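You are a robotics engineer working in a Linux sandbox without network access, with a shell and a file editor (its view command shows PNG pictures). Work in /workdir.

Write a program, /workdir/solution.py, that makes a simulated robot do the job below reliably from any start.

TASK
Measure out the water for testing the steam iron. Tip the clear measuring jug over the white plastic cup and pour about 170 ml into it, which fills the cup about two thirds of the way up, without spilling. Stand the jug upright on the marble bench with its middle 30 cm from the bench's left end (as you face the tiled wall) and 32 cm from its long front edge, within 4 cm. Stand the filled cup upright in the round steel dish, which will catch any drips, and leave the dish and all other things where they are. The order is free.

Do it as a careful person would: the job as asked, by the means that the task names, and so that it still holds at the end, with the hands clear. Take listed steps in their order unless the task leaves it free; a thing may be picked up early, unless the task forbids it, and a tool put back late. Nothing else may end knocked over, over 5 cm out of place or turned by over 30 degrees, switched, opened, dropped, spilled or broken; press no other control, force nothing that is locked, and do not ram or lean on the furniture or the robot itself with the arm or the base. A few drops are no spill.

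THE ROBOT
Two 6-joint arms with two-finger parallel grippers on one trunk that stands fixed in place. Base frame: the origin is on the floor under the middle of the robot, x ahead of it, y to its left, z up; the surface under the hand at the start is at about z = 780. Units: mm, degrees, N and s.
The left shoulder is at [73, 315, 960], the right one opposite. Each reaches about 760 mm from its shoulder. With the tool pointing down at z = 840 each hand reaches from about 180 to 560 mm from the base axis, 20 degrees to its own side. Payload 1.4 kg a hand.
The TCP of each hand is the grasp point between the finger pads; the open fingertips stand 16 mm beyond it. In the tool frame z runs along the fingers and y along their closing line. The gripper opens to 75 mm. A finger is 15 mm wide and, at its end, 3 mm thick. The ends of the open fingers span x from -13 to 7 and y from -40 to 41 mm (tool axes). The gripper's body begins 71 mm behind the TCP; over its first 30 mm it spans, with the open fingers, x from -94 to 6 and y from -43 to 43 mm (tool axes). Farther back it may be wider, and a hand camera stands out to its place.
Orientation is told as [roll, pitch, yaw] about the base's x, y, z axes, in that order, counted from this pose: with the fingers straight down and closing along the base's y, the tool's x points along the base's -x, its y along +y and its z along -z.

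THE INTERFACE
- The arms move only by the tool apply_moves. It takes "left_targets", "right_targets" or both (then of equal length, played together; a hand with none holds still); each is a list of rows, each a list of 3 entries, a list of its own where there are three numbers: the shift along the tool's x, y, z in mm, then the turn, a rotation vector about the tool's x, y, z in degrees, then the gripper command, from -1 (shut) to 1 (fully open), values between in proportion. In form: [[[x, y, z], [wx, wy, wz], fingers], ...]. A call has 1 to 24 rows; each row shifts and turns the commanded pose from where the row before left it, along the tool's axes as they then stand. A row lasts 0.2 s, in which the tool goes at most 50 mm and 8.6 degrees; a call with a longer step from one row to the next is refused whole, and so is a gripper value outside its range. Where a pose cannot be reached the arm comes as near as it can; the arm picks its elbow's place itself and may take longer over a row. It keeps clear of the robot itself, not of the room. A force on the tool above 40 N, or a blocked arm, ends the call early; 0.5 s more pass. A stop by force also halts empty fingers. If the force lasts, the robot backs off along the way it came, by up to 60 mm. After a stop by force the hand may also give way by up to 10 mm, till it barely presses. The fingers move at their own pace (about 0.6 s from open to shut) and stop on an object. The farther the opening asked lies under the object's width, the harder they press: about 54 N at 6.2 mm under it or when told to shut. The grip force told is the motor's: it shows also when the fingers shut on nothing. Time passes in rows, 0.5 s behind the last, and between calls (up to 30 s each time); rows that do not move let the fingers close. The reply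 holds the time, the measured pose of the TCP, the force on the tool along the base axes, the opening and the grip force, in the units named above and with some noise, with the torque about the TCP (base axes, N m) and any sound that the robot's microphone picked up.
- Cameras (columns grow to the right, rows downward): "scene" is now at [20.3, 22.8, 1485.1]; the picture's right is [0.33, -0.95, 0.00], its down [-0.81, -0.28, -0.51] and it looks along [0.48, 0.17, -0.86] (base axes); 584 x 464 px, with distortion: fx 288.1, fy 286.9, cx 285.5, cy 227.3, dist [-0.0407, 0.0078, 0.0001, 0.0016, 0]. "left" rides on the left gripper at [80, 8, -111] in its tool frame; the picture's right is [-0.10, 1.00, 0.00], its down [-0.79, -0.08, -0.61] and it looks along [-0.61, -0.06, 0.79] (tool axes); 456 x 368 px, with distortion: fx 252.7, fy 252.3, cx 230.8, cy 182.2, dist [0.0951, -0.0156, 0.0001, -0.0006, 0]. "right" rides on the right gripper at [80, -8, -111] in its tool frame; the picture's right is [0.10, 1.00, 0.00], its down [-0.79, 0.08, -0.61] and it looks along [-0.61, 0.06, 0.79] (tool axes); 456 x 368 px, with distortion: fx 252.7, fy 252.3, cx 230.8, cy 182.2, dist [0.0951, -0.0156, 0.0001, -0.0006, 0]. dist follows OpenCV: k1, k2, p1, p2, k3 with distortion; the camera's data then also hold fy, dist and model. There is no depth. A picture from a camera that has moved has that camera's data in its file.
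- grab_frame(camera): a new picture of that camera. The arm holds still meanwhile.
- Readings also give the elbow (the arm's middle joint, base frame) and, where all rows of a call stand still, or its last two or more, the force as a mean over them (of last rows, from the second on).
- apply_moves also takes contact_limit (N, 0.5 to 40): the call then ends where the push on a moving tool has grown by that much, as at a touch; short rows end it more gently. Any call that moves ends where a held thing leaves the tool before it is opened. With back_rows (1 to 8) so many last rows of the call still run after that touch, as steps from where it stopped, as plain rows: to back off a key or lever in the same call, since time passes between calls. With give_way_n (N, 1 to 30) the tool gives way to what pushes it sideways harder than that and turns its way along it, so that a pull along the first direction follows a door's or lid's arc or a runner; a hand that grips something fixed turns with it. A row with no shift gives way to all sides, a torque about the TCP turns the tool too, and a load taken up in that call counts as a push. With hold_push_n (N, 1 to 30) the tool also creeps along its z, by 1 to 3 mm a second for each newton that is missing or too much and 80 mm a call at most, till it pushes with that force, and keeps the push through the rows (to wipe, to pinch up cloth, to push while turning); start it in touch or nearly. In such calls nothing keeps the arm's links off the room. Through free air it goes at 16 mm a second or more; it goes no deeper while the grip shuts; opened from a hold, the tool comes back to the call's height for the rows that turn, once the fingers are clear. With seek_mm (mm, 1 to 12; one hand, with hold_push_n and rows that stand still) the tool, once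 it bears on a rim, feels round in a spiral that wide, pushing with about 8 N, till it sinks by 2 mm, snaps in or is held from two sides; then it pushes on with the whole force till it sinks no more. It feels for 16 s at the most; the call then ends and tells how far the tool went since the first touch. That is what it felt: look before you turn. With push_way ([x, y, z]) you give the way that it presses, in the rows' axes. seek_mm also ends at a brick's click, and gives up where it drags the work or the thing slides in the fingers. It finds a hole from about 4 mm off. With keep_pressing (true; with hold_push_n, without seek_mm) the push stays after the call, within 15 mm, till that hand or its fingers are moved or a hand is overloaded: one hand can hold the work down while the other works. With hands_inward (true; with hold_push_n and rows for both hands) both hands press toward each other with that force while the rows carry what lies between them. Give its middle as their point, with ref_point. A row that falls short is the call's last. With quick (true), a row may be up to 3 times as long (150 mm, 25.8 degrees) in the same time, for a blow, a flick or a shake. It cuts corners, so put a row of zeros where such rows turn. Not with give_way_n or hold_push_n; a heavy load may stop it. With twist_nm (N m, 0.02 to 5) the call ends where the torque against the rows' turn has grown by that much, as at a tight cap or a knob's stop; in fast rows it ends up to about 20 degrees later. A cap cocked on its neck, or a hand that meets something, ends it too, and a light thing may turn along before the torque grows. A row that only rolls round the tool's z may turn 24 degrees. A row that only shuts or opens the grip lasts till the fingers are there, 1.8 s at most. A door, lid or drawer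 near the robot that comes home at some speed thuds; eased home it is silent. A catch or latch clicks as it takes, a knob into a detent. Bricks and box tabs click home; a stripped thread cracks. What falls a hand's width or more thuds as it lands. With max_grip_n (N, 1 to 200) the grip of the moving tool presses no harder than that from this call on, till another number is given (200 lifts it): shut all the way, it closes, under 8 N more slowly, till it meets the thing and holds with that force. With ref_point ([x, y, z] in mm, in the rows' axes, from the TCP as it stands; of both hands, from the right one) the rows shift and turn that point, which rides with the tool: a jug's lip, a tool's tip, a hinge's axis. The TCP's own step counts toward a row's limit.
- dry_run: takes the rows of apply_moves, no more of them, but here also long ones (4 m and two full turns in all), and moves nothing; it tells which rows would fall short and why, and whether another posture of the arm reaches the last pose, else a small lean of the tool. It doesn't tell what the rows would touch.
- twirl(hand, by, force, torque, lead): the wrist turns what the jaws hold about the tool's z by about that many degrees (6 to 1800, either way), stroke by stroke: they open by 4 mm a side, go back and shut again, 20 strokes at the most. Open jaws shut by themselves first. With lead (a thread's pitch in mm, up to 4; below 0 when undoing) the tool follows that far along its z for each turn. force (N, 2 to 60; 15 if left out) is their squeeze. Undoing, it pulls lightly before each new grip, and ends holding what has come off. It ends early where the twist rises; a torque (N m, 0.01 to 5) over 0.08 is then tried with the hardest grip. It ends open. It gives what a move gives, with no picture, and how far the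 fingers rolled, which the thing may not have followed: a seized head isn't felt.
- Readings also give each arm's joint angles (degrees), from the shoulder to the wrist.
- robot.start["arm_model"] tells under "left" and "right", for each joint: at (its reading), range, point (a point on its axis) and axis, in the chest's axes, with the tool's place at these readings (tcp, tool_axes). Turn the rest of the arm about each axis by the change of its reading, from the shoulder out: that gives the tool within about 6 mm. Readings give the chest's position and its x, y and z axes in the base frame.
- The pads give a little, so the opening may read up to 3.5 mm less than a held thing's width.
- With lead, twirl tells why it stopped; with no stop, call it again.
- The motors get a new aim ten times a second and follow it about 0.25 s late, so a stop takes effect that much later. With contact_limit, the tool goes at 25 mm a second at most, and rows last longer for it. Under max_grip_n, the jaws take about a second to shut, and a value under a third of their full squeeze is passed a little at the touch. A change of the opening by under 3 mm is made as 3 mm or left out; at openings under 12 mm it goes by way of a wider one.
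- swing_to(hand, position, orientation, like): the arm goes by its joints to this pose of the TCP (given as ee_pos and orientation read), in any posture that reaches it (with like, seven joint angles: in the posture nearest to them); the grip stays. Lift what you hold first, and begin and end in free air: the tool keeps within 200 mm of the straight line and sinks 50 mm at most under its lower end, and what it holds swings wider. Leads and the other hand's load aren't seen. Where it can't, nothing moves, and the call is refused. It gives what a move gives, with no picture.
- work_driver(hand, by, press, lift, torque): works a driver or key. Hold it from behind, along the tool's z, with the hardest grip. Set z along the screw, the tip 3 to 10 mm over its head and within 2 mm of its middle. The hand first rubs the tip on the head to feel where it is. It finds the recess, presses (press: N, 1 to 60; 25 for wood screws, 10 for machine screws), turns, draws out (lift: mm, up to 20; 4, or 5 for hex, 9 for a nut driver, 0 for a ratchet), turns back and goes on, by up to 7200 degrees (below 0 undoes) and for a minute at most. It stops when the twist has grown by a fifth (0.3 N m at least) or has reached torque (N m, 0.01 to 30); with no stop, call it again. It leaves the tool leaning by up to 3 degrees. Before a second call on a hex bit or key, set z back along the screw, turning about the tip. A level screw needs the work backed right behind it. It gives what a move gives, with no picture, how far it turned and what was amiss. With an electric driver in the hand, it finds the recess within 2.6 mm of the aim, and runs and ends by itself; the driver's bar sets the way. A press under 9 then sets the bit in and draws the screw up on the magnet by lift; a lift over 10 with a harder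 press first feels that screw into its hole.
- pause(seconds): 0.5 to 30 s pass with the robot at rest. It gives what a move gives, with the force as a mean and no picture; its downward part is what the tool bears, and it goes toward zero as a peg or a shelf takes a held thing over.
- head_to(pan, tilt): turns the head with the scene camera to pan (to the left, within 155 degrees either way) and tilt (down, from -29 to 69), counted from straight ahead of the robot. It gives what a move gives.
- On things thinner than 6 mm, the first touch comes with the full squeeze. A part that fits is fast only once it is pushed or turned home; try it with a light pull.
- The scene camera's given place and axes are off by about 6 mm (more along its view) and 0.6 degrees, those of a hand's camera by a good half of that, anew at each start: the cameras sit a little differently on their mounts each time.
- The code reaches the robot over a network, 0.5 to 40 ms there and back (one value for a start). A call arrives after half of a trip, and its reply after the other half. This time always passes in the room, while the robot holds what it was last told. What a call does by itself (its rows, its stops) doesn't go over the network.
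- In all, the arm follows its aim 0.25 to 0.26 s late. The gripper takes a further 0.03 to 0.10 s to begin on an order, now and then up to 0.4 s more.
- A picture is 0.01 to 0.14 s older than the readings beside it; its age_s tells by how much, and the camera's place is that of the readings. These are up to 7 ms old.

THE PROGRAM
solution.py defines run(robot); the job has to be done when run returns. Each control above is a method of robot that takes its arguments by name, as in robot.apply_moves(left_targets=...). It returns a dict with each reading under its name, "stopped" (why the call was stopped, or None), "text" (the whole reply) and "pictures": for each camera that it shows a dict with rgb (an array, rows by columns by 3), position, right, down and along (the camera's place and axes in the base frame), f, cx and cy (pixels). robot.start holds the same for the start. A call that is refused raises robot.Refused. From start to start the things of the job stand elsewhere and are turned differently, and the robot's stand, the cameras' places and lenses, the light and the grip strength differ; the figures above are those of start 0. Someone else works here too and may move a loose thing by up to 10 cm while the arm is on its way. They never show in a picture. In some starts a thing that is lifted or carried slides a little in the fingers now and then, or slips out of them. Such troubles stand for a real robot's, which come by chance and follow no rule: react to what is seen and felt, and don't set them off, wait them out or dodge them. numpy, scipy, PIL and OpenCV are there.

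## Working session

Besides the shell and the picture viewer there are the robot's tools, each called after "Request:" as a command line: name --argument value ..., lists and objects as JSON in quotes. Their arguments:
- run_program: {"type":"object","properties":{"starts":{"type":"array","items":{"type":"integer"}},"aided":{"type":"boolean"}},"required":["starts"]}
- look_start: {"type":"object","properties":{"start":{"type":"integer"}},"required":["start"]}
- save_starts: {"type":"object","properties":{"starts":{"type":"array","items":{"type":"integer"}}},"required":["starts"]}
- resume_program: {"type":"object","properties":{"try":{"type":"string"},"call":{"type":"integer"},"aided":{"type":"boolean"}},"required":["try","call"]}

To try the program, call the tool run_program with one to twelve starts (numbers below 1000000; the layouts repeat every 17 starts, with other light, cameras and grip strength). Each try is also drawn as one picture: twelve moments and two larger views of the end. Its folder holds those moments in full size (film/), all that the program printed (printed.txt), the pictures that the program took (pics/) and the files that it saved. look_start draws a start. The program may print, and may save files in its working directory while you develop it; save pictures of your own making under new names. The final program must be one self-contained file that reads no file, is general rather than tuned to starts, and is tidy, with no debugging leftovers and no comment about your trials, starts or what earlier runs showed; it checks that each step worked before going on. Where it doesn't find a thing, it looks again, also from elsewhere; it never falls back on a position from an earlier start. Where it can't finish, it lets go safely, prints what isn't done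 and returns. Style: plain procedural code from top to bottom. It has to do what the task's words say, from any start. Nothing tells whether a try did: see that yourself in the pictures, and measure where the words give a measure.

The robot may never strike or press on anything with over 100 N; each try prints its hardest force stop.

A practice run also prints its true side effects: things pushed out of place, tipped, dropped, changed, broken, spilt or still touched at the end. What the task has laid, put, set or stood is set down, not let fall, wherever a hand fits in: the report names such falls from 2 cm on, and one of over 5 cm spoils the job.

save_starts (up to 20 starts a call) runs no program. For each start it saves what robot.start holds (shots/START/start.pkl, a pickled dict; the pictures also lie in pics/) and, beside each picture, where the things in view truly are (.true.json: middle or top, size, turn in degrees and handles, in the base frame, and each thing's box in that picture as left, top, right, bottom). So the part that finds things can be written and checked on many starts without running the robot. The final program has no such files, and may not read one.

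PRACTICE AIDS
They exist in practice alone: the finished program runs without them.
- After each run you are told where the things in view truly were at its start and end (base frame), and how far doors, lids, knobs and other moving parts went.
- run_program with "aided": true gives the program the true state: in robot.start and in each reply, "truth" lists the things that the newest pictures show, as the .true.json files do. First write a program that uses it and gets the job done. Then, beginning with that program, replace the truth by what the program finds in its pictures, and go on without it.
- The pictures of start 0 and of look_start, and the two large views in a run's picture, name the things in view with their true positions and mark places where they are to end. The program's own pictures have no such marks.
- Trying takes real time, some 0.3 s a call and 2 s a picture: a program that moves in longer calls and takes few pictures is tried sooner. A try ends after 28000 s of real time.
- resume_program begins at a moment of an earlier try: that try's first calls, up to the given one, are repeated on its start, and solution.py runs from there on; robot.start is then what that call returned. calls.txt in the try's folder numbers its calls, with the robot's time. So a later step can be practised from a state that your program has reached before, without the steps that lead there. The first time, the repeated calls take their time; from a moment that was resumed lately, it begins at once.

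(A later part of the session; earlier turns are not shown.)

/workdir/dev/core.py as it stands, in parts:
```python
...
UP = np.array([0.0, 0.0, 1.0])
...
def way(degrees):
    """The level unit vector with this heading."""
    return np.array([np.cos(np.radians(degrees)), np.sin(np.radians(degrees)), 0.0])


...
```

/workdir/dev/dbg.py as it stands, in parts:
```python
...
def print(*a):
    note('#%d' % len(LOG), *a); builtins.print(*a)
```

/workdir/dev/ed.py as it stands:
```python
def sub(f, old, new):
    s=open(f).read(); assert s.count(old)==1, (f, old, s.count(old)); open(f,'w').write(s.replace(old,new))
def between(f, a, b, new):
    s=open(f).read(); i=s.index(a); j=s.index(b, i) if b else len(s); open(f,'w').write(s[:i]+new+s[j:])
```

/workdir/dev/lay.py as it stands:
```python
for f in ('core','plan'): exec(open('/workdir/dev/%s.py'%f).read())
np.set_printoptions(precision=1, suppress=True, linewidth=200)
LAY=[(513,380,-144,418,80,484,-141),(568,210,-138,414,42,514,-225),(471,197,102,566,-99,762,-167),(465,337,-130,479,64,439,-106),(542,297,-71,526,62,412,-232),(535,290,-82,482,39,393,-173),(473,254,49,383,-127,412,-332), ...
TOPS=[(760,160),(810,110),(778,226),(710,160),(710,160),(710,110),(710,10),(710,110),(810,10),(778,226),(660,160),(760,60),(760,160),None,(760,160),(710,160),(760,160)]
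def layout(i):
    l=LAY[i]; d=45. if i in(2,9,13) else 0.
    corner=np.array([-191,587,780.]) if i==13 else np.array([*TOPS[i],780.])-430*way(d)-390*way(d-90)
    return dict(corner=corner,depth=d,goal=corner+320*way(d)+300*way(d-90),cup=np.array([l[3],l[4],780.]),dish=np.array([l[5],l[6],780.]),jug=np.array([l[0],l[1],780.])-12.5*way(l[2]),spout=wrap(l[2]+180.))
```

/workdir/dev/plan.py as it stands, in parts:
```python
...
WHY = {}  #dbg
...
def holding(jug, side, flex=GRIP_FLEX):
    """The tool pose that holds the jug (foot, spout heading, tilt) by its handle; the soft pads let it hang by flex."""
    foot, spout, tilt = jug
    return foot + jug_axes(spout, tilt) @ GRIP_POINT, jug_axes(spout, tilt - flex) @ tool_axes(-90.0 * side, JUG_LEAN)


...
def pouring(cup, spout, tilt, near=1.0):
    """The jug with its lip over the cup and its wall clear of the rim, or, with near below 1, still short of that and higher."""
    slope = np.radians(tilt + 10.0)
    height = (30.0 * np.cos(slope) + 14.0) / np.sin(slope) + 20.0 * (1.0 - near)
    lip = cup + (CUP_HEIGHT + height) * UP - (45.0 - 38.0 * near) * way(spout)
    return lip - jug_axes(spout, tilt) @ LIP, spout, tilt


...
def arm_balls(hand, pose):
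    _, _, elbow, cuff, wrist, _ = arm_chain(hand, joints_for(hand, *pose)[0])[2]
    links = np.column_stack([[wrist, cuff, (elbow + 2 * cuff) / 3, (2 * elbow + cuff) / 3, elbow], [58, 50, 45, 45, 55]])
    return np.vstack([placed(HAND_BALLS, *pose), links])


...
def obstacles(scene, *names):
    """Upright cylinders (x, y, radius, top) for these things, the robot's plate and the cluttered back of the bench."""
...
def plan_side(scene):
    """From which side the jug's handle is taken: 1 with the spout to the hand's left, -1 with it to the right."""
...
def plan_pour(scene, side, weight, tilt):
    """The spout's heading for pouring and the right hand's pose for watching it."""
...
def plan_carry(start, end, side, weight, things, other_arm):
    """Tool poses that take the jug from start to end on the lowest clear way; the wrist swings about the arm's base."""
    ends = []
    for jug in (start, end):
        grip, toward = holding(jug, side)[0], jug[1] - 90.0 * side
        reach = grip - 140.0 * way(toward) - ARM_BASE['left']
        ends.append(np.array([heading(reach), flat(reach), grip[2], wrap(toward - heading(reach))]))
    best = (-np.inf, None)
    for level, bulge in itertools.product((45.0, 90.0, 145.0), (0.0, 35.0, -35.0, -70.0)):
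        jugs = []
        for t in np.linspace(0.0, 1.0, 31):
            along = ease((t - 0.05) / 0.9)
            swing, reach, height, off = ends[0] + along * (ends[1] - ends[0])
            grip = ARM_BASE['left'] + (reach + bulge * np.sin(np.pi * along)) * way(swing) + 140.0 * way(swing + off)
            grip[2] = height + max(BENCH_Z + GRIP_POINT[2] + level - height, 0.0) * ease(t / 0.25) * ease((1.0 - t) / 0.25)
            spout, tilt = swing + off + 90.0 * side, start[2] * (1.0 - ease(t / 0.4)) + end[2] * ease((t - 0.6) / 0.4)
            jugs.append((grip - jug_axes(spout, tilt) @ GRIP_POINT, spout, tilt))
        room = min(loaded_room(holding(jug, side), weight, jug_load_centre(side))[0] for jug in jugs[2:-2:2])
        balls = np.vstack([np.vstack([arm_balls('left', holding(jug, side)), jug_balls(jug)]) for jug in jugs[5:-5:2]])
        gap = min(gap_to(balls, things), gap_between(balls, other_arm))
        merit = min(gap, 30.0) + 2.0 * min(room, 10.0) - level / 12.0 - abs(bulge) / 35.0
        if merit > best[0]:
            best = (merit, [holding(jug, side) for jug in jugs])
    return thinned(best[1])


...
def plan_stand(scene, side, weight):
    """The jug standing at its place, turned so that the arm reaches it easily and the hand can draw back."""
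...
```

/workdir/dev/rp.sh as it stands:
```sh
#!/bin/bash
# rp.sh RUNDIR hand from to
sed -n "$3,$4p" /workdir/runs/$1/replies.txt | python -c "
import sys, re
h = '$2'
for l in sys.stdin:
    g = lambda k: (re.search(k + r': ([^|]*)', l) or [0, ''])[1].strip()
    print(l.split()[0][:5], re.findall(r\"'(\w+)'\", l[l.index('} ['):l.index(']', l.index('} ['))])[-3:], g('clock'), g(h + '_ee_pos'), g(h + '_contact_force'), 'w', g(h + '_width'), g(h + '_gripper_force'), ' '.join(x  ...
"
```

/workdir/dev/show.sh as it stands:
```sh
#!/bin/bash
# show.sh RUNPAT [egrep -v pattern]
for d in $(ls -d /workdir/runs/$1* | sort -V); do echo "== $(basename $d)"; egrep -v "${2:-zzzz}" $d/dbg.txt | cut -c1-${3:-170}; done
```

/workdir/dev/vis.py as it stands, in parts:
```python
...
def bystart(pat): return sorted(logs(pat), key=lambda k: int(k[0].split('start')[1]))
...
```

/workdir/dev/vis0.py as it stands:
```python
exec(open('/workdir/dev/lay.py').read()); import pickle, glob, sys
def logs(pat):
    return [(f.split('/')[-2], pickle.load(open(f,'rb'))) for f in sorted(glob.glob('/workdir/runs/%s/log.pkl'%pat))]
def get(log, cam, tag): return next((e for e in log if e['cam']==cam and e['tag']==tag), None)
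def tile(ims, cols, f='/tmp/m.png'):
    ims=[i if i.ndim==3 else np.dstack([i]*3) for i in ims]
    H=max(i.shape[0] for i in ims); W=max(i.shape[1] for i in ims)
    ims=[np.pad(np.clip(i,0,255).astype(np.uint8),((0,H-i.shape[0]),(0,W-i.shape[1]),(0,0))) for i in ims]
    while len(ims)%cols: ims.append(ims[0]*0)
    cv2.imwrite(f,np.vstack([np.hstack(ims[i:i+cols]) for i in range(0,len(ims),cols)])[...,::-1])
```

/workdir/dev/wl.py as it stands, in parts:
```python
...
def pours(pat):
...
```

Request:
run_program --starts '[1,7,9,10,11,12]' --aided true

```text
start 1: the program ran to its end; ended at 342 s after 196 calls; force stops 0; side effects: spilled 31 ml or g; something was spilt; picture: runs/046_start1/film.png
truly, at the start (base frame, mm): measuring jug middle [568.0, 210.0, 852.0], turned -138.0 degrees; plastic cup middle [414.0, 42.0, 830.0], turned 167.0 degrees; marble bench top top [810.0, 110.0, 780.0], turned -90.0 degrees; screw dish top [514.0, -225.0, 794.0], turned -90.0 degrees; steel parts dish middle [514.0, -225.0, 801.0], turned -90.0 degrees
truly, at the end (base frame, mm): measuring jug middle [707.0, 193.0, 852.0], turned -81.0 degrees; plastic cup middle [482.0, -21.0, 830.0], turned 164.0 degrees; marble bench top top [810.0, 110.0, 780.0], turned -90.0 degrees; screw dish top [514.0, -225.0, 794.0], turned -90.0 degrees
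truly, parts that move: large fibre router front antenna turns from 4 (shut) to 95 (open) degrees: 4.4 at the start, 4.4 to 4.4 on the way, 4.4 at the end
A step did not work: the jug is not seen where it stood
A step did not work: the jug is not seen where it stood
A step did not work: the jug is not seen where it stood
A step did not work: the jug is not seen where it stood
A step did not work: the jug is not seen where it stood
A step did not work: the jug is not seen where it stood
A step did not work: the jug is not seen where it stood
A step did not work: the left hand lost its hold
A step did not work: the jug has slid in the fingers
Not done: the cup does not stand in the dish

start 7: the program ran to its end; ended at 216 s after 147 calls; force stops 0; side effects: none; picture: runs/046_start7/film.png
truly, at the start (base frame, mm): measuring jug middle [514.0, 200.0, 852.0], turned -80.0 degrees; plastic cup middle [469.0, 2.0, 830.0], turned 72.0 degrees; marble bench top top [710.0, 110.0, 780.0], turned -90.0 degrees; screw dish top [442.0, -240.0, 794.0], turned 147.0 degrees; steel parts dish middle [442.0, -240.0, 801.0], turned 147.0 degrees
truly, at the end (base frame, mm): measuring jug middle [608.0, 187.0, 852.0], turned -93.0 degrees; plastic cup middle [447.0, -244.0, 844.0], turned 69.0 degrees; marble bench top top [710.0, 110.0, 780.0], turned -90.0 degrees; screw dish top [442.0, -240.0, 794.0], turned 147.0 degrees
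truly, parts that move: large fibre router front antenna turns from 4 (shut) to 95 (open) degrees: 4.4 at the start, 4.4 to 4.4 on the way, 4.4 at the end; bit case lid turns from 0 (shut) to 165 (open) degrees: -0 at the start, -0 to -0 on the way, -0 at the end
A step did not work: the jug has slid in the fingers

start 9: the program ran to its end; ended at 163 s after 115 calls; force stops 0; side effects: none; picture: runs/046_start9/film.png
truly, at the start (base frame, mm): measuring jug middle [574.0, 79.0, 852.0], turned 118.0 degrees; plastic cup middle [578.0, -133.0, 830.0], turned -106.0 degrees; marble bench top top [778.0, 226.0, 780.0], turned -45.0 degrees; screw dish top [744.0, -231.0, 794.0], turned -96.0 degrees; steel parts dish middle [744.0, -231.0, 801.0], turned -96.0 degrees
truly, at the end (base frame, mm): measuring jug middle [652.0, 207.0, 852.0], turned 53.0 degrees; plastic cup middle [741.0, -223.0, 844.0], turned -117.0 degrees; marble bench top top [778.0, 226.0, 780.0], turned -45.0 degrees; screw dish top [744.0, -231.0, 794.0], turned -96.0 degrees
truly, parts that move: large fibre router front antenna turns from 4 (shut) to 95 (open) degrees: 4.4 at the start, 4.4 to 4.4 on the way, 4.4 at the end

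start 10: the program ran to its end; ended at 176 s after 118 calls; force stops 0; side effects: none; picture: runs/046_start10/film.png
truly, at the start (base frame, mm): measuring jug middle [453.0, 272.0, 852.0], turned -94.0 degrees; plastic cup middle [415.0, 98.0, 830.0], turned 126.0 degrees; marble bench top top [660.0, 160.0, 780.0], turned -90.0 degrees; screw dish top [364.0, -211.0, 794.0], turned 2.0 degrees; steel parts dish middle [364.0, -211.0, 801.0], turned 2.0 degrees; iron heel cover middle [792.0, -393.0, 813.0], turned -112.0 degrees; iron soleplate middle [763.0, -485.0, 815.0], turned 147.0 degrees; bit case lid middle [829.0, -250.0, 819.0], turned to -0.0 degrees (shut 0.0, open 165.0); screwdriver bit case middle [826.0, -242.0, 810.0], turned -63.0 degrees
truly, at the end (base frame, mm): measuring jug middle [548.0, 244.0, 852.0], turned -147.0 degrees; plastic cup middle [359.0, -203.0, 844.0], turned 135.0 degrees; marble bench top top [660.0, 160.0, 780.0], turned -90.0 degrees; steel parts dish middle [364.0, -211.0, 801.0], turned 2.0 degrees
truly, parts that move: bit case lid turns from 0 (shut) to 165 (open) degrees: -0 at the start, -0 to -0 on the way, -0 at the end; large fibre router front antenna turns from 4 (shut) to 95 (open) degrees: 4.4 at the start, 4.4 to 4.4 on the way, 4.4 at the end

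start 11: the program ran to its end; ended at 383 s after 220 calls; force stops 0; side effects: none; picture: runs/046_start11/film.png
truly, at the start (base frame, mm): measuring jug middle [422.0, 161.0, 852.0], turned -162.0 degrees; plastic cup middle [415.0, -47.0, 830.0], turned 115.0 degrees; marble bench top top [760.0, 60.0, 780.0], turned -90.0 degrees; screw dish top [509.0, -297.0, 794.0], turned -166.0 degrees; steel parts dish middle [509.0, -297.0, 801.0], turned -166.0 degrees
truly, at the end (base frame, mm): measuring jug middle [670.0, 147.0, 852.0], turned -88.0 degrees; plastic cup middle [524.0, -293.0, 844.0], turned 78.0 degrees; marble bench top top [760.0, 60.0, 780.0], turned -90.0 degrees; screw dish top [521.0, -289.0, 794.0], turned -163.0 degrees
truly, parts that move: large fibre router front antenna turns from 4 (shut) to 95 (open) degrees: 4.4 at the start, 4.4 to 4.4 on the way, 4.4 at the end; bit case lid turns from 0 (shut) to 165 (open) degrees: -0 at the start, -0 to -0 on the way, -0 at the end
A step did not work: the right hand does not see clearly what it is to take
A step did not work: the right hand does not see clearly what it is to take
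A step did not work: the right hand does not see clearly what it is to take
A step did not work: the right hand does not see clearly what it is to take
A step did not work: the right hand does not see clearly what it is to take
A step did not work: the right hand does not see clearly what it is to take
A step did not work: the right hand does not see clearly what it is to take
A step did not work: the right hand does not see clearly what it is to take
Not done: the cup does not stand in the dish

start 12: the program ran to its end; ended at 170 s after 120 calls; force stops 0; side effects: none; picture: runs/046_start12/film.png
truly, at the start (base frame, mm): measuring jug middle [512.0, 399.0, 852.0], turned 133.0 degrees; plastic cup middle [427.0, 83.0, 830.0], turned 139.0 degrees; marble bench top top [760.0, 160.0, 780.0], turned -90.0 degrees; screw dish top [434.0, -165.0, 794.0], turned -87.0 degrees; steel parts dish middle [434.0, -165.0, 801.0], turned -87.0 degrees
truly, at the end (base frame, mm): measuring jug middle [674.0, 232.0, 852.0], turned 54.0 degrees; plastic cup middle [438.0, -166.0, 844.0], turned 137.0 degrees; marble bench top top [760.0, 160.0, 780.0], turned -90.0 degrees; screw dish top [434.0, -165.0, 794.0], turned -87.0 degrees
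truly, parts that move: large fibre router front antenna turns from 4 (shut) to 95 (open) degrees: 4.4 at the start, 4.4 to 4.4 on the way, 4.4 at the end
```

```bash
cd /workdir; dev/show.sh 046_start1/ 'zzz' 2>/dev/null; egrep -v '^scan (dish|cup)|^jug off|^in place' runs/046_start1/dbg.txt | cut -c1-160 | awk 'NR<8 || NR>20'; grep -h POURED runs/046*/dbg.txt
```

```text
== calls.txt
== dbg.txt
== film
== film.png
== log.pkl
== pics
== printed.txt
== replies.txt
== solution.py
scan jug (([558.6, 216.8, 784. ]), (0.54), (82.53800262880566))
over 0.22 [ -3.4 -13.6 -10.9] -140.80 87.86
#2 A step did not work: the jug is not seen where it stood
scan jug (([559.6, 217.4, 782.7]), (0.54), (82.35227993849996))
over 0.21 [ -4.5 -14.2  -8.7] -140.30 87.68
#4 A step did not work: the jug is not seen where it stood
scan jug (([560.5, 217.7, 782. ]), (0.54), (82.39395193044312))
#14 A step did not work: the jug is not seen where it stood
scan jug (([561.2, 218. , 781.5]), (0.54), (82.01941529746527))
over 0.59 [37.4 -3.5 18.6] 44.45 82.39
close 80.00 0.54 [-12.9  -0.9 -12.2] [-0.3 -4.5 -3.6] 80.85
close 42.00 0.49 [ 0.3 -1.1  1.4] [ 0.6 -0.1 -0.8] 80.35
148.8 l grasp [500.4 159.4 871.9] e [ 1.9 -0.3  0.9] [ 0.4 -0.7 -0.1] trim [ 0.2  0.2 -0.7 -0.3  0.8 -0.2] w 9.80
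152.7 l lifted [497.1 163.7 902.3] e [-1.4  4.  -8.7] [0.5 2.  1.1] trim [-0.  -0.4 -0.5 -1.4 -0.3 -0.2] w 9.80
watch 0.75 [26.7  9.7 -0.1] [-0.9 -3.4  0. ] onset 47.76 side 1
STOP swing_to stopped (left hand): the held thing left the tool; the commanded pose is now the measured one
WIDTH 9.80 0.00 38.80 [24.   0.4 66.5]
#20 A step did not work: the left hand lost its hold
scan jug (([471.4, 181.9, 780.2]), (0.51), (78.1134771964046))
over 0.5 [34.1 -8.2 17.5] 38.65 78.45
close 80.00 0.45 [-14.4  -1.8 -14.9] [ 1.6 -3.3 -4.1] 78.93
close 42.00 0.4 [2.  0.2 2.2] [-1.2 -1.1 -1.3] 76.37
218.3 l grasp [400.9 132.4 870.4] e [ 0.7  0.3 -0.1] [ 0.4 -0.2 -0.3] trim [ 0.1  0.  -0.9 -0.7  0.7 -0.3] w 9.80
WIDTH 9.80 11.00 0.90 [ 6.8 -0.6  6.6]
219.1 l touched [407.  131.5 877.1] e [ 6.8 -0.6  6.6] [-0.2 -2.2 -0.3] trim [ 0.1  0.  -0.9 -0.7  0.7 -0.3] w 11.00
220.7 l lowered [406.8 131.1 875.7] e [9.3 0.7 9.2] [ 1.1 -4.4  0.1] trim [ 0.  0. -0. -0.  0. -0.] w 9.80
#24 A step did not work: the jug has slid in the fingers
scan jug (([477.5, 179.5, 782.1]), (0.5), (80.96434613862387))
over 0.54 [36.4 -8.1 19. ] 41.54 78.69
close 80.00 0.43 [-17.4  -0.1 -12.9] [-0.5 -4.8 -0.8] 78.57
close 42.00 0.39 [ 3.2 -2.9  2.2] [-0.9  0.6 -1.3] 77.21
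262.5 l grasp [414.7 120.  875.7] e [ 0.5 -0.6  1. ] [ 0.6 -0.7 -0.4] trim [ 0.1  0.2 -0.2 -1.   0.6 -0. ] w 9.80
266.4 l lifted [412.8 122.7 908.5] e [-1.4  2.1 -6.2] [1.  1.  0.5] trim [ 0.  -0.2 -0.2 -1.2 -0.2 -0. ] w 9.80
watch 0.78 [28.1  5.9 -1. ] [-1.5 -3.7  0. ] onset 49.11 side 1
   jug 0.47 cup 0.73 lip [-48.6   9.5  53.7] rot [5.1 1.2 5. ] 
   jug 0.44 cup 0.73 lip [-38.7   0.1  76.3] rot [-1.4  0.8 -0.3] 
   jug 0.46 cup 0.72 lip [-23.7   1.   62.7] rot [0.1 0.5 1.5] 
   jug 0.48 cup 0.74 lip [-4.8  3.9 43.7] rot [0.3 0.4 0.6] 
wl 0.15 wl 0.12 t 288.9 tilt 43.1 meas 42.1 vol 0 rate 1    jug 0.49 cup 0.74 lip [-3.  -0.9 45.3] rot [-0.1  0.1  0.5] 
wl 0.12 t 290.2 tilt 44.5 meas 43.6 vol 0 rate 1    jug 0.51 cup 0.74 lip [-4.   0.6 43.2] rot [-0.2 -0.1  0.5] 
wl 0.12 t 291.4 tilt 45.9 meas 45.5 vol 0 rate 1    jug 0.46 cup 0.74 lip [-4.8 -1.2 39.3] rot [-1.8 -0.5 -1.2] 
wl 0.11 t 292.5 tilt 47.3 meas 46.4 vol 0 rate 1    jug 0.48 cup 0.74 lip [-3.8 -0.3 40.5] rot [-0.9 -0.2  0.1] 
wl 0.13 t 293.6 tilt 48.7 meas 48.4 vol 0 rate 1    jug 0.50 cup 0.73 lip [-4.5 -0.8 38.5] rot [-1.1 -0.2  0. ] 
wl 0.13 t 294.6 tilt 50.1 meas 49.5 vol 0 rate 1    jug 0.53 cup 0.71 lip [-4.4  4.  36.4] rot [0.4 0.1 1.8] 
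wl 0.16 t 295.9 tilt 51.5 meas 51.1 vol 0 rate 1    jug 0.55 cup 0.71 lip [-5.8  2.6 34.7] rot [ 0.4 -0.1  1.9] 
wl 0.45 t 296.9 tilt 52.9 meas 52.5 vol 44 rate 19    jug 0.53 cup 0.69 lip [-5.7  2.5 33.9] rot [ 1.  -0.2  2.7] 
wl 0.55 t 298.0 tilt 54.3 meas 54.0 vol 62 rate 30    jug 0.56 cup 0.68 lip [-4.5 -1.9 35.9] rot [ 1.  -1.1  1.5] 
wl 0.65 t 299.1 tilt 55.5 meas 55.5 vol 84 rate 18    jug 0.57 cup 0.68 lip [-5.7 -4.5 33.6] rot [-1.4 -1.4 -0.2] 
wl 0.70 t 300.1 tilt 56.3 meas 56.3 vol 114 rate 25    jug 0.57 cup 0.69 lip [-5.5 -3.6 32.4] rot [-0.8 -1.6  0.2] 
wl 0.76 t 301.3 tilt 56.8 meas 56.2 vol 135 rate 23 sleep 0.91 wl 0.88 
POURED vol 163 cup 0.7
325.3 l touched [703.  105.2 882.6] e [ 2.2 -3.9  7.9] [-0.9 -0.5 -0.2] trim [-0.   0.  -0.9 -0.7  0.7  0.2] w 9.80
326.8 l lowered [705.3 107.7 879.5] e [ 4.5 -1.4  4.8] [-0.5 -1.8  1. ] trim [-0.  0. -0. -0.  0.  0.] w 9.80
scan jug (([686.6, 205.2, 781.9]), (0.51), (60.833901780875294))
#49 Not done: the cup does not stand in the dish
POURED vol 163 cup 0.7
POURED vol 170 cup 0.81
POURED vol 155 cup 0.75
POURED vol 168 cup 0.73
POURED vol 160 cup 0.8
POURED vol 168 cup 0.75
```

View /workdir/runs/046_start1/film.png

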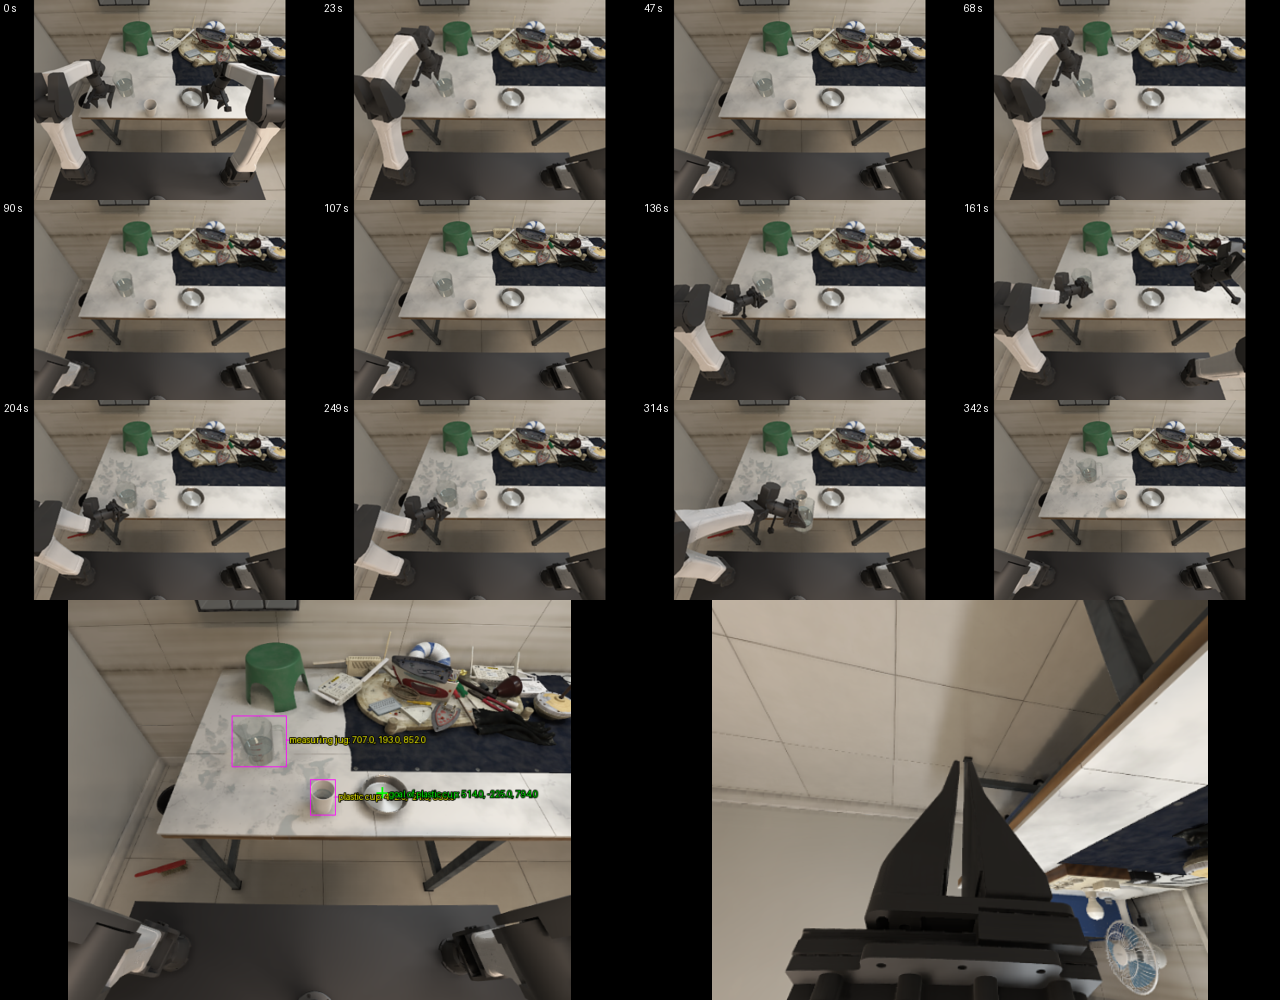

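```bash
cd /workdir; n=$(grep -n "held thing left" runs/046_start1/replies.txt | head -1 | cut -d: -f1); echo $n; dev/rp.sh 046_start1 left $((n-13)) $((n+3)) | cut -c1-260; python - <<'E'
exec(open('/workdir/dev/vis.py').read())
name,log=bystart('046_start1')[0]
for k,e in enumerate(log):
    if 14<=k<=26: print(k,e['cam'],e['tag'],e['arms']['left']['r']['clock'],[(t['name'][-3:],t['centre'],t['tilt'],t['yaw']) for t in e['truth'] if t['name'][-3:] in('jug','cup')])
E
ls runs/046_start1/film runs/046_start1/pics | head -30; grep -n -i "sound\|heard\|thud" runs/046_start1/replies.txt | cut -c1-50
```

```text
59
apply ['glide', 'follow', 'send'] 140.1 [471.0, 193.4, 872.4] [-0.8, 1.2, 0.5] w 38.0 0.0 
apply ['glide', 'follow', 'send'] 143.6 [495.7, 159.0, 870.4] [-5.0, 0.4, -0.2] w 38.0 0.0 
apply ['glide', 'follow', 'send'] 144.7 [496.5, 158.5, 870.4] [-2.4, 0.2, 2.1] w 37.8 0.1 
apply ['glide', 'follow', 'send'] 145.9 [497.0, 158.0, 870.5] [-3.5, 0.5, 1.2] w 38.0 0.0 
apply ['glide', 'follow', 'send'] 147.0 [497.9, 158.1, 870.3] [-4.4, 0.7, 0.8] w 37.8 0.0 
apply ['grasp', 'set_fingers', 'send'] 148.8 [500.4, 159.4, 871.9] [-4.0, 0.0, 1.9] w 9.8 50.2 
swing ['serve_jug', 'lift_jug', 'bear'] 149.6 [504.2, 159.6, 876.9] [-2.6, -0.3, -5.3] w 9.8 50.0 
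swing ['serve_jug', 'lift_jug', 'bear'] 150.3 [506.2, 161.7, 879.1] [6.0, -0.8, -11.2] w 9.8 49.8 
swing ['serve_jug', 'lift_jug', 'bear'] 151.1 [498.7, 164.4, 884.6] [1.4, 0.3, -12.6] w 9.8 50.2 
swing ['serve_jug', 'lift_jug', 'bear'] 151.9 [497.0, 163.9, 902.4] [0.6, -0.3, -14.7] w 9.8 49.9 
swing ['serve_jug', 'lift_jug', 'bear'] 152.7 [497.1, 163.7, 902.3] [1.2, -0.9, -8.2] w 9.8 50.3 
apply ['travel', 'follow', 'send'] 161.4 [497.6, 162.8, 903.6] [1.4, -0.1, -10.2] w 9.8 49.9 
apply ['travel', 'follow', 'send'] 166.0 [497.8, 162.5, 904.1] [1.8, -0.2, -9.8] w 9.8 50.1 
swing ['pour', 'carry', 'bear'] 167.8 [498.8, 145.1, 1043.3] [2.8, -0.1, 0.7] w 0.0 38.8  stopped (left hand): the held thing left the tool; the commanded pose is now the measured one

apply ['withdraw', 'set_fingers', 'send'] 169.6 [499.0, 145.6, 1043.1] [0.1, -0.6, 0.3] w 38.0 0.1 
apply ['withdraw', 'follow', 'send'] 172.3 [454.6, 192.1, 1047.8] [0.6, -0.9, -0.9] w 38.0 0.1 
apply ['travel', 'follow', 'send'] 177.8 [454.6, 192.2, 1047.9] [-0.6, -1.0, -1.6] w 38.0 0.1 
14 scene survey 121.5 [('jug', [568.0, 210.0, 852.0], 0, -138.0), ('cup', [414.0, 42.0, 830.0], 0, 167.0)]
15 left serve_jug 128.5 [('jug', [568.0, 210.0, 852.0], 0, -138.0), ('cup', [414.0, 42.0, 830.0], 0, 167.0)]
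16 left serve_jug close_in 137.5 [('jug', [568.0, 210.0, 852.0], 0, -138.0), ('cup', [414.0, 42.0, 830.0], 0, 167.0)]
17 left serve_jug close_in 140.1 [('jug', [568.0, 210.0, 852.0], 0, -138.0), ('cup', [414.0, 42.0, 830.0], 0, 167.0)]
18 scene serve_jug pour 152.7 [('jug', [569.0, 212.0, 874.0], 5, -137.0), ('cup', [414.0, 42.0, 830.0], 0, 167.0)]
19 right serve_jug pour 166.0 [('jug', [570.0, 211.0, 876.0], 4, -137.0), ('cup', [414.0, 42.0, 830.0], 0, 167.0)]
20 scene survey 191.0 [('jug', [475.0, 175.0, 852.0], 0, -145.0), ('cup', [414.0, 42.0, 830.0], 0, 167.0)]
21 left serve_jug 198.2 [('jug', [475.0, 175.0, 852.0], 0, -145.0), ('cup', [414.0, 42.0, 830.0], 0, 167.0)]
22 left serve_jug close_in 206.7 [('jug', [475.0, 175.0, 852.0], 0, -145.0), ('cup', [414.0, 42.0, 830.0], 0, 167.0)]
23 left serve_jug close_in 209.5 [('jug', [475.0, 175.0, 852.0], 0, -145.0), ('cup', [414.0, 42.0, 830.0], 0, 167.0)]
24 scene survey 235.5 [('jug', [485.0, 173.0, 852.0], 0, -142.0), ('cup', [482.0, -21.0, 830.0], 0, 164.0)]
25 left serve_jug 242.6 [('jug', [485.0, 173.0, 852.0], 0, -142.0), ('cup', [482.0, -21.0, 830.0], 0, 164.0)]
26 left serve_jug close_in 251.3 [('jug', [485.0, 173.0, 852.0], 0, -142.0), ('cup', [482.0, -21.0, 830.0], 0, 164.0)]
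runs/046_start1/film:
00_0s.png
01_23s.png
02_47s.png
03_68s.png
04_90s.png
05_107s.png
06_136s.png
07_161s.png
08_204s.png
09_249s.png
10_314s.png
11_342s.png

runs/046_start1/pics:
000_left.json
000_left.png
000_right.json
000_right.png
000_scene.json
000_scene.png
008_scene.json
008_scene.png
012_left.json
012_left.png
017_scene.json
017_scene.png
021_left.json
021_left.png
026_scene.json
```

```bash
cd /workdir; for d in 046_start1 046_start7; do for n in $(grep -n "'grasp'" runs/$d/replies.txt | cut -d: -f1); do echo "$d $n"; dev/rp.sh $d left $n $((n+7)) | grep -v "travel\|withdraw"| cut -c1-130; done; done 2>&1 | awk 'NR>7' | head -48; egrep -v '^scan|^jug off|^in place|^wl' runs/046_start7/dbg.txt | cut -c1-150
```

```text
046_start1 77
apply ['grasp', 'set_fingers', 'send'] 218.3 [400.9, 132.4, 870.4] [-1.8, 0.5, 0.0] w 9.8 50.2 
swing ['serve_jug', 'lift_jug', 'bear'] 219.1 [407.0, 131.5, 877.1] [-1.4, -0.1, -8.2] w 11.0 0.9 
swing ['serve_jug', 'lower_jug', 'bear'] 219.9 [406.4, 129.4, 876.2] [1.4, -0.5, 1.5] w 9.8 49.7 
swing ['serve_jug', 'lower_jug', 'bear'] 220.7 [406.8, 131.1, 875.7] [-3.4, 0.0, 0.6] w 9.8 50.0 
046_start1 96
apply ['grasp', 'set_fingers', 'send'] 262.5 [414.7, 120.0, 875.7] [-2.0, 0.5, -0.4] w 9.8 50.3 
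swing ['serve_jug', 'lift_jug', 'bear'] 263.3 [417.7, 118.4, 878.3] [0.8, -0.6, -9.9] w 9.8 50.0 
swing ['serve_jug', 'lift_jug', 'bear'] 264.1 [418.1, 123.2, 879.6] [5.8, -0.8, -12.3] w 9.8 49.6 
swing ['serve_jug', 'lift_jug', 'bear'] 264.9 [412.1, 124.8, 887.7] [-0.2, -0.4, -12.8] w 9.8 49.6 
swing ['serve_jug', 'lift_jug', 'bear'] 265.7 [413.0, 123.7, 908.1] [1.0, -0.8, -10.7] w 9.8 49.5 
swing ['serve_jug', 'lift_jug', 'bear'] 266.4 [412.8, 122.7, 908.5] [2.0, 0.7, -10.9] w 9.8 49.9 
046_start7 17
apply ['grasp', 'set_fingers', 'send'] 43.9 [520.1, 118.6, 862.7] [-2.4, -0.7, 2.4] w 9.7 57.9 
swing ['serve_jug', 'lift_jug', 'bear'] 44.7 [521.6, 118.2, 862.0] [-3.7, 2.3, -5.2] w 9.7 58.9 
swing ['serve_jug', 'lift_jug', 'bear'] 45.4 [525.2, 125.0, 876.6] [0.1, 0.6, -9.5] w 11.0 53.5 
swing ['serve_jug', 'lower_jug', 'bear'] 46.1 [522.3, 126.0, 865.4] [0.1, 0.2, -3.4] w 9.7 58.1 
swing ['serve_jug', 'lower_jug', 'bear'] 46.8 [522.2, 126.7, 866.3] [2.2, -1.0, -1.1] w 9.7 57.9 
swing ['serve_jug', 'lower_jug', 'bear'] 47.6 [521.5, 127.4, 866.6] [3.0, -0.1, -0.3] w 9.7 58.0 
046_start7 40
apply ['grasp', 'set_fingers', 'send'] 91.3 [531.3, 136.1, 863.1] [-1.6, -0.7, 2.0] w 9.7 58.2 
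swing ['serve_jug', 'lift_jug', 'bear'] 92.0 [532.2, 135.5, 862.4] [-4.6, 3.2, -1.9] w 9.6 57.7 
swing ['serve_jug', 'lift_jug', 'bear'] 92.7 [526.8, 142.8, 859.2] [-3.6, 3.2, -9.0] w 9.6 58.0 
swing ['serve_jug', 'lift_jug', 'bear'] 93.5 [524.6, 143.8, 864.9] [-2.2, 2.6, -10.0] w 9.6 57.8 
swing ['serve_jug', 'lift_jug', 'bear'] 94.2 [529.6, 140.5, 891.7] [1.1, 0.7, -11.1] w 9.6 58.2 
swing ['serve_jug', 'lift_jug', 'bear'] 94.9 [528.6, 138.7, 892.3] [1.9, -0.1, -10.0] w 9.6 58.2 
046_start7 102
apply ['grasp', 'set_fingers', 'send'] 191.0 [101.0, 525.8, 1011.7] [-0.1, -0.7, 1.1] w 38.5 0.1 
apply ['serve_cup', 'follow', 'send'] 193.3 [101.0, 525.8, 1011.7] [-0.7, -0.4, -0.1] w 38.5 0.0 
apply ['serve_cup', 'follow', 'send'] 196.2 [101.0, 525.8, 1011.7] [-0.3, -0.7, 0.0] w 38.5 0.1 
apply ['lower_cup', 'follow', 'send'] 197.4 [101.0, 525.8, 1011.7] [1.0, -0.1, 0.6] w 38.5 0.0 
apply ['glide', 'follow', 'send'] 198.5 [101.0, 525.8, 1011.7] [-0.6, -0.6, 0.3] w 38.5 0.1 
apply ['lower_cup', 'follow', 'send'] 201.4 [101.0, 525.8, 1011.7] [0.0, 0.3, 0.4] w 38.5 0.0 
apply ['lower_cup', 'follow', 'send'] 202.6 [101.0, 525.8, 1011.7] [0.6, 0.0, 0.2] w 38.5 0.0 
over 0.56 [1.9 0.7 9.2] 101.44 82.11
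close 80.00 0.52 [ 2.6 -2.5 -5.2] [-2.9 -2.  -2. ] 81.12
close 42.00 0.43 [ 0.5 -0.6 -2.9] [-0.2 -0.6 -0.2] 81.15
 43.9 l grasp [520.1 118.6 862.7] e [ 0.7 -0.2  0.7] [ 1.  -0.  -0.7] trim [ 0.7  0.3 -0.   0.   0.2 -0.2] w 9.70
WIDTH 9.70 11.00 53.50 [5.8 6.2 6.6]
 46.1 l touched [522.3 126.  865.4] e [2.9 7.2 3.4] [ 0.2 -0.2  1.3] trim [ 0.7  0.3 -0.   0.   0.2 -0.2] w 9.70
 47.6 l lowered [521.5 127.4 866.6] e [2.1 8.6 4.6] [ 2.  -0.9  2.2] trim [ 0.  0. -0.  0.  0. -0.] w 9.70
#4 A step did not work: the jug has slid in the fingers
over 0.54 [1.9 0.9 7.1] 107.12 82.58
close 80.00 0.54 [  4.9  -2.4 -11.9] [-3.2 -1.  -3.4] 80.03
close 42.00 0.49 [-3.4  0.7  5.5] [ 0.3 -0.2  2.4] 80.80
 91.3 l grasp [531.3 136.1 863.1] e [ 1.1 -0.9  1.8] [ 0.5 -0.2 -0.2] trim [ 0.6  0.7  0.1  0.6  0.5 -0.1] w 9.70
 94.9 l lifted [528.6 138.7 892.3] e [-1.6  1.7 -9. ] [ 0.4  1.4 -0. ] trim [ 0.1 -0.5 -0.2 -0.3  0.7  0. ] w 9.60
watch 0.76 [-11.5  -1.    3.7] [-0.4  2.1  0. ] onset 47.56 side 1
   jug 0.52 cup 0.82 lip [-39.2  -5.8  58.4] rot [ 4.8 -0.9 -3.9] 
   jug 0.40 cup 0.82 lip [-41.    6.3  74.3] rot [-0.6 -1.  -1.2] 
   jug 0.41 cup 0.81 lip [-26.8   4.   57.5] rot [ 2.4  1.1 -0.6] 
   jug 0.51 cup 0.80 lip [-6.3  7.7 38.5] rot [-1.9 -0.8  1.8] 
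POURED vol 160 cup 0.8
154.0 l touched [586.6 106.2 874.6] e [ 4.1 -4.7 13.3] [-1.3 -1.5 -0.3] trim [-0.1 -0.1 -0.5 -1.2  0.3  0.1] w 9.50
155.4 l lowered [587.9 107.5 875.2] e [ 5.4 -3.4 10.6] [-0.6 -1.9  0.3] trim [-0. -0. -0. -0.  0.  0.] w 9.50
close 80.00 0.68 [11.6  4.4 -3.5] [-0.8  2.5  0. ] None
close 45.00 0.69 [-4.4 -0.8  2.9] [-0.1  0.1  0. ] None
close 24.00 0.75 [-0.4 -0.3 -1.2] [0.1 0.1 0. ] None
191.0 r grasp [469.3  -2.6 828. ] e [-0.9 -0.6 -1.4] [-0.2  0.2 -0.1] trim [-0.1 -0.1 -0.  -0.2  0.2 -0. ] w 69.40
193.3 r cup up [469.9  -3.4 892.4] e [-0.3 -1.4 -5. ] [-0.5  0.9  0.1] trim [ 0.1 -0.4  0.2 -0.7 -0.   0. ] w 69.40
202.6 r cup down, sunk 0 [ 443.3 -246.2  842.2] e [-0.4 -0.3  1.8] [-0.1 -0.2 -0.1] trim [-0.2 -0.2  0.3 -0.7  0.2 -0. ] w 69.40
```

```bash
cd /workdir; egrep -v '^scan|^jug off|^wl|^   jug' runs/046_start11/dbg.txt | cut -c1-150 | head -32
```

```text
over 0.65 [14.4 -8.7  6.2] 17.04 82.46
close 80.00 0.65 [ 2.   0.  -5.7] [ 2.5 -2.  -3.8] 78.71
close 42.00 0.58 [-3.7 -0.   4.4] [-1.4 -0.1  1.1] 79.34
 40.9 l grasp [346.3 141.3 854.5] e [ 1.9 -0.6  1.3] [-0.2 -1.6 -1. ] trim [-0.1 -0.  -0.3  0.1  0.6 -0.2] w 9.70
 44.7 l lifted [342.6 143.9 888.5] e [-1.8  2.  -4.7] [1.  1.3 0.9] trim [-0.1 -0.3 -0.3 -0.9 -1.  -0.3] w 9.70
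watch 0.79 [-15.1 -10.7  -9.9] [-0.4  3.6  0. ] onset 48.20 side 1
POURED vol 155 cup 0.75
103.1 l touched [653.9  64.7 864.1] e [ 2.6 -4.2 10.9] [-1.1 -1.2 -0.1] trim [-0.1 -0.2 -0.4 -1.8  0.6  0.4] w 9.70
104.6 l lowered [654.6  63.5 860.8] e [ 3.3 -5.4  6.7] [ 1.1 -1.5 -0.4] trim [-0. -0. -0. -0.  0.  0.] w 9.50
close 80.00 0.7 [16.1 -6.5 -1.2] [-0.6  4.1  0. ] None
close 45.00 0.7 [-5.5  0.   2.4] [ 0.6  0.3 -0. ] None
close 24.00 0.71 [ 0.3 -0.3 -2.1] [-0.5  0.7  0. ] None
143.8 r grasp [415.8 -49.1 825.4] e [-0.9  1.5  0.2] [ 0.1 -0.1 -0.1] trim [-0.2  0.1 -0.1  0.2  0.2 -0.2] w 68.90
146.2 r cup up [415.1 -52.7 887.9] e [-1.6 -2.1 -5.3] [-0.6  0.8  0.1] trim [-0.1 -0.2 -0.2 -0.1  0.  -0.1] w 68.90
in place dish 0.4 [ 1.1 -1.   0. ]
155.6 r cup down, sunk 0 [ 512.1 -299.4  839.1] e [ 2.2 -0.9  2.9] [-0.  -0.7  0.1] trim [-0.2  0.2 -0.2 -0.2  0.   0.1] w 68.90
close 80.00 0.36 [5.5 7.9 7.7] [1.5 5.3 0. ] None
close 45.00 0.36 [-1.4 -1.9  2.4] [-0.6 -1.4 -0. ] None
close 24.00 0.21 [-2.2 -5.3 -0.2] [ 0.2  1.3 -0. ] None
#32 A step did not work: the right hand does not see clearly what it is to take
close 80.00 0.34 [ 10.2   4.1 -17.9] [-1.2 -1.8  0. ] None
#34 A step did not work: the right hand does not see clearly what it is to take
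close 80.00 0.35 [  9.6  -2.3 -17.6] [-4.4 -3.3  0. ] None
close 45.00 0.35 [-2.4  3.3 13. ] [-0.4 -1.8  0. ] None
close 24.00 0.18 [ 1.4 -1.2 -0.7] [0.9 0.6 0. ] None
#38 A step did not work: the right hand does not see clearly what it is to take
close 80.00 0.35 [  9.5   4.1 -17.6] [-0.4 -2.4  0. ] None
close 45.00 0.34 [-3.4  4.7 18.2] [ 0.6 -2.5  0. ] None
close 24.00 0.15 [ 1.4 -0.2 -3. ] [0.9 0.9 0. ] None
#42 A step did not work: the right hand does not see clearly what it is to take
in place dish 0.49 [0. 0. 0.]
close 80.00 0.35 [  8.5   6.2 -14.6] [ 0.2 -3.8  0. ] None
```

```bash
cd /workdir; egrep '^scan (cup|dish)|^jug off' runs/046_start11/dbg.txt | cut -c1-150 | sed -n '1,20p'; python - <<'E'
exec(open('/workdir/dev/vis.py').read())
name,log=bystart('046_start11')[0]
last=None
for k,e in enumerate(log):
    s=[(t['name'][-3:],t.get('centre') or t['top']) for t in e['truth'] if t['name'][-3:] in('cup','ish')]
    if s!=last and s: print(k,e['cam'],e['tag'],e['arms']['left']['r']['clock'],s)
    last=s or last
ims=[log[k]['pic']['rgb'] for k in (28,29,30,31)]
tile(ims,2)
E
```

```text
scan dish (([ 508.1, -290.4,  780.3]), (0.74), None)
scan cup (([413.3, -39.9, 778.8]), (0.48), None)
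jug off [-221.5    9.9    0. ] cup off [-94.9 250.5   0. ]
scan dish (([ 508.4, -290.6,  780.2]), (0.74), None)
scan cup (([412.8, -40.4, 779.2]), (0.48), None)
scan dish (([ 508.4, -290.5,  780.1]), (0.73), None)
scan cup (([414.1, -39.7, 778.6]), (0.44), None)
scan dish (([ 508.1, -290.4,  780.3]), (0.74), None)
scan cup (([413.9, -39.9, 778.9]), (0.47), None)
jug off [18.9  3.1  0. ] cup off [-94.2 250.5   0. ]
scan dish (([ 505.7, -289.1,  779.9]), (0.51), None)
scan cup (([ 454.4, -297.1,  779.7]), (0.41), None)
jug off [19.2  3.   0. ] cup off [-51.3  -8.    0. ]
scan dish (([ 518.5, -281.4,  780.3]), (0.5), None)
scan cup (([ 465.4, -289.2,  779.9]), (0.38), None)
jug off [18.6  3.   0. ] cup off [-53.   -7.8   0. ]
scan dish (([ 518.5, -281.4,  780.2]), (0.5), None)
scan cup (([ 466., -290.,  780.]), (0.37), None)
jug off [18.5  2.9  0. ] cup off [-52.5  -8.6   0. ]
scan dish (([ 518.5, -281.6,  780.1]), (0.5), None)
0 scene survey 14.2 [('cup', [415.0, -47.0, 830.0]), ('ish', [509.0, -297.0, 794.0])]
5 right serve_jug pour 56.5 [('cup', [415.0, -47.0, 830.0]), ('ish', [509.0, -297.0, 794.0]), ('ish', [509.0, -297.0, 801.0])]
22 scene serve_jug 92.4 [('cup', [415.0, -47.0, 830.0]), ('ish', [509.0, -297.0, 794.0])]
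24 right serve_cup close_in 131.1 [('cup', [415.0, -47.0, 830.0]), ('ish', [509.0, -297.0, 794.0]), ('ish', [509.0, -297.0, 801.0])]
27 scene serve_cup 149.1 [('cup', [504.0, -298.0, 900.0]), ('ish', [509.0, -297.0, 794.0]), ('ish', [509.0, -297.0, 801.0])]
28 scene survey 168.7 [('cup', [512.0, -300.0, 844.0]), ('ish', [509.0, -297.0, 794.0])]
29 right serve_cup close_in 178.5 [('cup', [512.0, -300.0, 844.0]), ('ish', [509.0, -297.0, 794.0]), ('ish', [509.0, -297.0, 801.0])]
31 right serve_cup close_in 188.5 [('cup', [524.0, -293.0, 844.0]), ('ish', [521.0, -289.0, 794.0]), ('ish', [521.0, -289.0, 801.0])]
32 scene survey 200.5 [('cup', [524.0, -293.0, 844.0]), ('ish', [521.0, -289.0, 794.0])]
33 right serve_cup close_in 210.8 [('cup', [524.0, -293.0, 844.0]), ('ish', [521.0, -289.0, 794.0]), ('ish', [521.0, -289.0, 801.0])]
34 scene survey 222.9 [('cup', [524.0, -293.0, 844.0]), ('ish', [521.0, -289.0, 794.0])]
35 right serve_cup close_in 233.9 [('cup', [524.0, -293.0, 844.0]), ('ish', [521.0, -289.0, 794.0]), ('ish', [521.0, -289.0, 801.0])]
38 scene survey 251.4 [('cup', [524.0, -293.0, 844.0]), ('ish', [521.0, -289.0, 794.0])]
39 right serve_cup close_in 261.6 [('cup', [524.0, -293.0, 844.0]), ('ish', [521.0, -289.0, 794.0]), ('ish', [521.0, -289.0, 801.0])]
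42 scene survey 277.8 [('cup', [524.0, -293.0, 844.0]), ('ish', [521.0, -289.0, 794.0])]
43 right serve_cup close_in 287.7 [('cup', [524.0, -293.0, 844.0]), ('ish', [521.0, -289.0, 794.0]), ('ish', [521.0, -289.0, 801.0])]
44 scene survey 299.6 [('cup', [524.0, -293.0, 844.0]), ('ish', [521.0, -289.0, 794.0])]
45 right serve_cup close_in 312.1 [('cup', [524.0, -293.0, 844.0]), ('ish', [521.0, -289.0, 794.0]), ('ish', [521.0, -289.0, 801.0])]
48 scene survey 328.4 [('cup', [524.0, -293.0, 844.0]), ('ish', [521.0, -289.0, 794.0])]
49 right serve_cup close_in 338.8 [('cup', [524.0, -293.0, 844.0]), ('ish', [521.0, -289.0, 794.0]), ('ish', [521.0, -289.0, 801.0])]
52 scene survey 355.1 [('cup', [524.0, -293.0, 844.0]), ('ish', [521.0, -289.0, 794.0])]
53 right serve_cup close_in 365.3 [('cup', [524.0, -293.0, 844.0]), ('ish', [521.0, -289.0, 794.0]), ('ish', [521.0, -289.0, 801.0])]
56 scene survey 382.5 [('cup', [524.0, -293.0, 844.0]), ('ish', [521.0, -289.0, 794.0])]
```

```bash
cd /workdir/dev; cat > plan4.py <<'E'
exec(open('/workdir/dev/lay.py').read()); import time, pickle, os
P=pickle.load(open('/tmp/pours.pkl','rb')) if os.path.exists('/tmp/pours.pkl') else {}
for i in range(17):
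    S=layout(i); s=plan_side(S)
    if i not in P: P[i]=plan_pour(S,s,7,48)
    a,w=P[i]; t0=time.time()
    ready=pouring(S['cup'],a,31,0); rb=arm_balls('right',w); th=obstacles(S,'cup','dish')
    c1=plan_carry((S['jug']+30*UP,S['spout'],0),ready,s,7,th,rb); w1=WHY['carry']
    st=plan_stand(S,s,5.5)
    c2=plan_carry(ready,(st[0]+30*UP,st[1],0),s,5.5,th,rb); w2=WHY['carry']
    print(i,s,'jug',S['jug'][:2].astype(int),'cup',S['cup'][:2].astype(int),'ready',ready[0].astype(int),'edge %.0f'%((ready[0]-S['corner'])@way(S['depth'])),len(c1),w1,'|',len(c2),w2,'%.1fs'%(time.time()-t0),flush=True)
pickle.dump(P,open('/tmp/pours.pkl','wb'))
E
python - <<'E'
from ed import *
sub('plan.py', "            best = (merit, [holding(jug, side) for jug in jugs])\n", "            best = (merit, [holding(jug, side) for jug in jugs])\n            WHY['carry'] = 'L%d b%d gap%d room%d' % (level, bulge, gap, room)  #dbg\n")
E
rm -f /tmp/pours.pkl; python plan4.py
```

```text
0 1 jug [523 387] cup [418  80] ready [240  37 869] edge -90 8 L145 b-35 gap29 room17 | 9 L90 b-70 gap-14 room19 0.5s
1 1 jug [577 218] cup [414  42] ready [233  13 869] edge -146 7 L145 b-70 gap40 room23 | 9 L145 b-70 gap5 room23 0.4s
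2 -1 jug [473 184] cup [566 -99] ready [679  44 869] edge 232 6 L45 b0 gap61 room21 | 5 L45 b0 gap58 room17 0.4s
3 1 jug [473 346] cup [479  64] ready [303  14 869] edge 23 6 L45 b-70 gap42 room9 | 7 L145 b-70 gap25 room24 0.5s
4 1 jug [537 308] cup [526  62] ready [347  21 869] edge 68 8 L45 b-70 gap27 room24 | 7 L145 b-35 gap31 room24 0.5s
5 1 jug [533 302] cup [482  39] ready [304  -2 869] edge 24 7 L45 b-70 gap24 room19 | 7 L145 b-70 gap40 room24 0.5s
6 -1 jug [464 244] cup [ 383 -127] ready [561 -88 869] edge 282 7 L45 b0 gap70 room19 | 5 L45 b-35 gap64 room17 0.5s
7 1 jug [511 212] cup [469   2] ready [288 -26 869] edge 9 8 L45 b-70 gap23 room22 | 8 L145 b-35 gap35 room36 0.4s
8 -1 jug [528 240] cup [451 -69] ready [620  -1 869] edge 241 7 L45 b0 gap65 room19 | 5 L45 b-35 gap64 room15 0.4s
9 -1 jug [579  67] cup [ 578 -133] ready [682  16 869] edge 215 6 L45 b0 gap48 room18 | 5 L45 b0 gap59 room16 0.5s
10 1 jug [453 284] cup [415  98] ready [238  49 869] edge 9 7 L145 b-35 gap39 room19 | 7 L145 b-70 gap29 room19 0.5s
11 1 jug [433 164] cup [415 -47] ready [232 -49 869] edge -98 5 L45 b-35 gap29 room15 | 9 L145 b-70 gap34 room34 0.6s
12 -1 jug [520 389] cup [427  83] ready [607 112 869] edge 277 10 L45 b0 gap65 room15 | 5 L45 b-70 gap32 room13 0.5s
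13 -1 jug [135 577] cup [277 202] ready [447 266 869] edge 225 9 L45 b0 gap51 room13 | 8 L45 b0 gap48 room15 0.5s
14 -1 jug [522 245] cup [430  71] ready [610  97 869] edge 281 5 L45 b-35 gap34 room7 | 5 L45 b-70 gap33 room9 0.4s
15 -1 jug [433 255] cup [473 -24] ready [642  44 869] edge 363 8 L45 b0 gap42 room9 | 5 L45 b-35 gap63 room11 0.6s
16 1 jug [611 236] cup [582  80] ready [403  41 869] edge 73 6 L90 b-70 gap27 room24 | 6 L145 b-35 gap36 room25 0.5s
```

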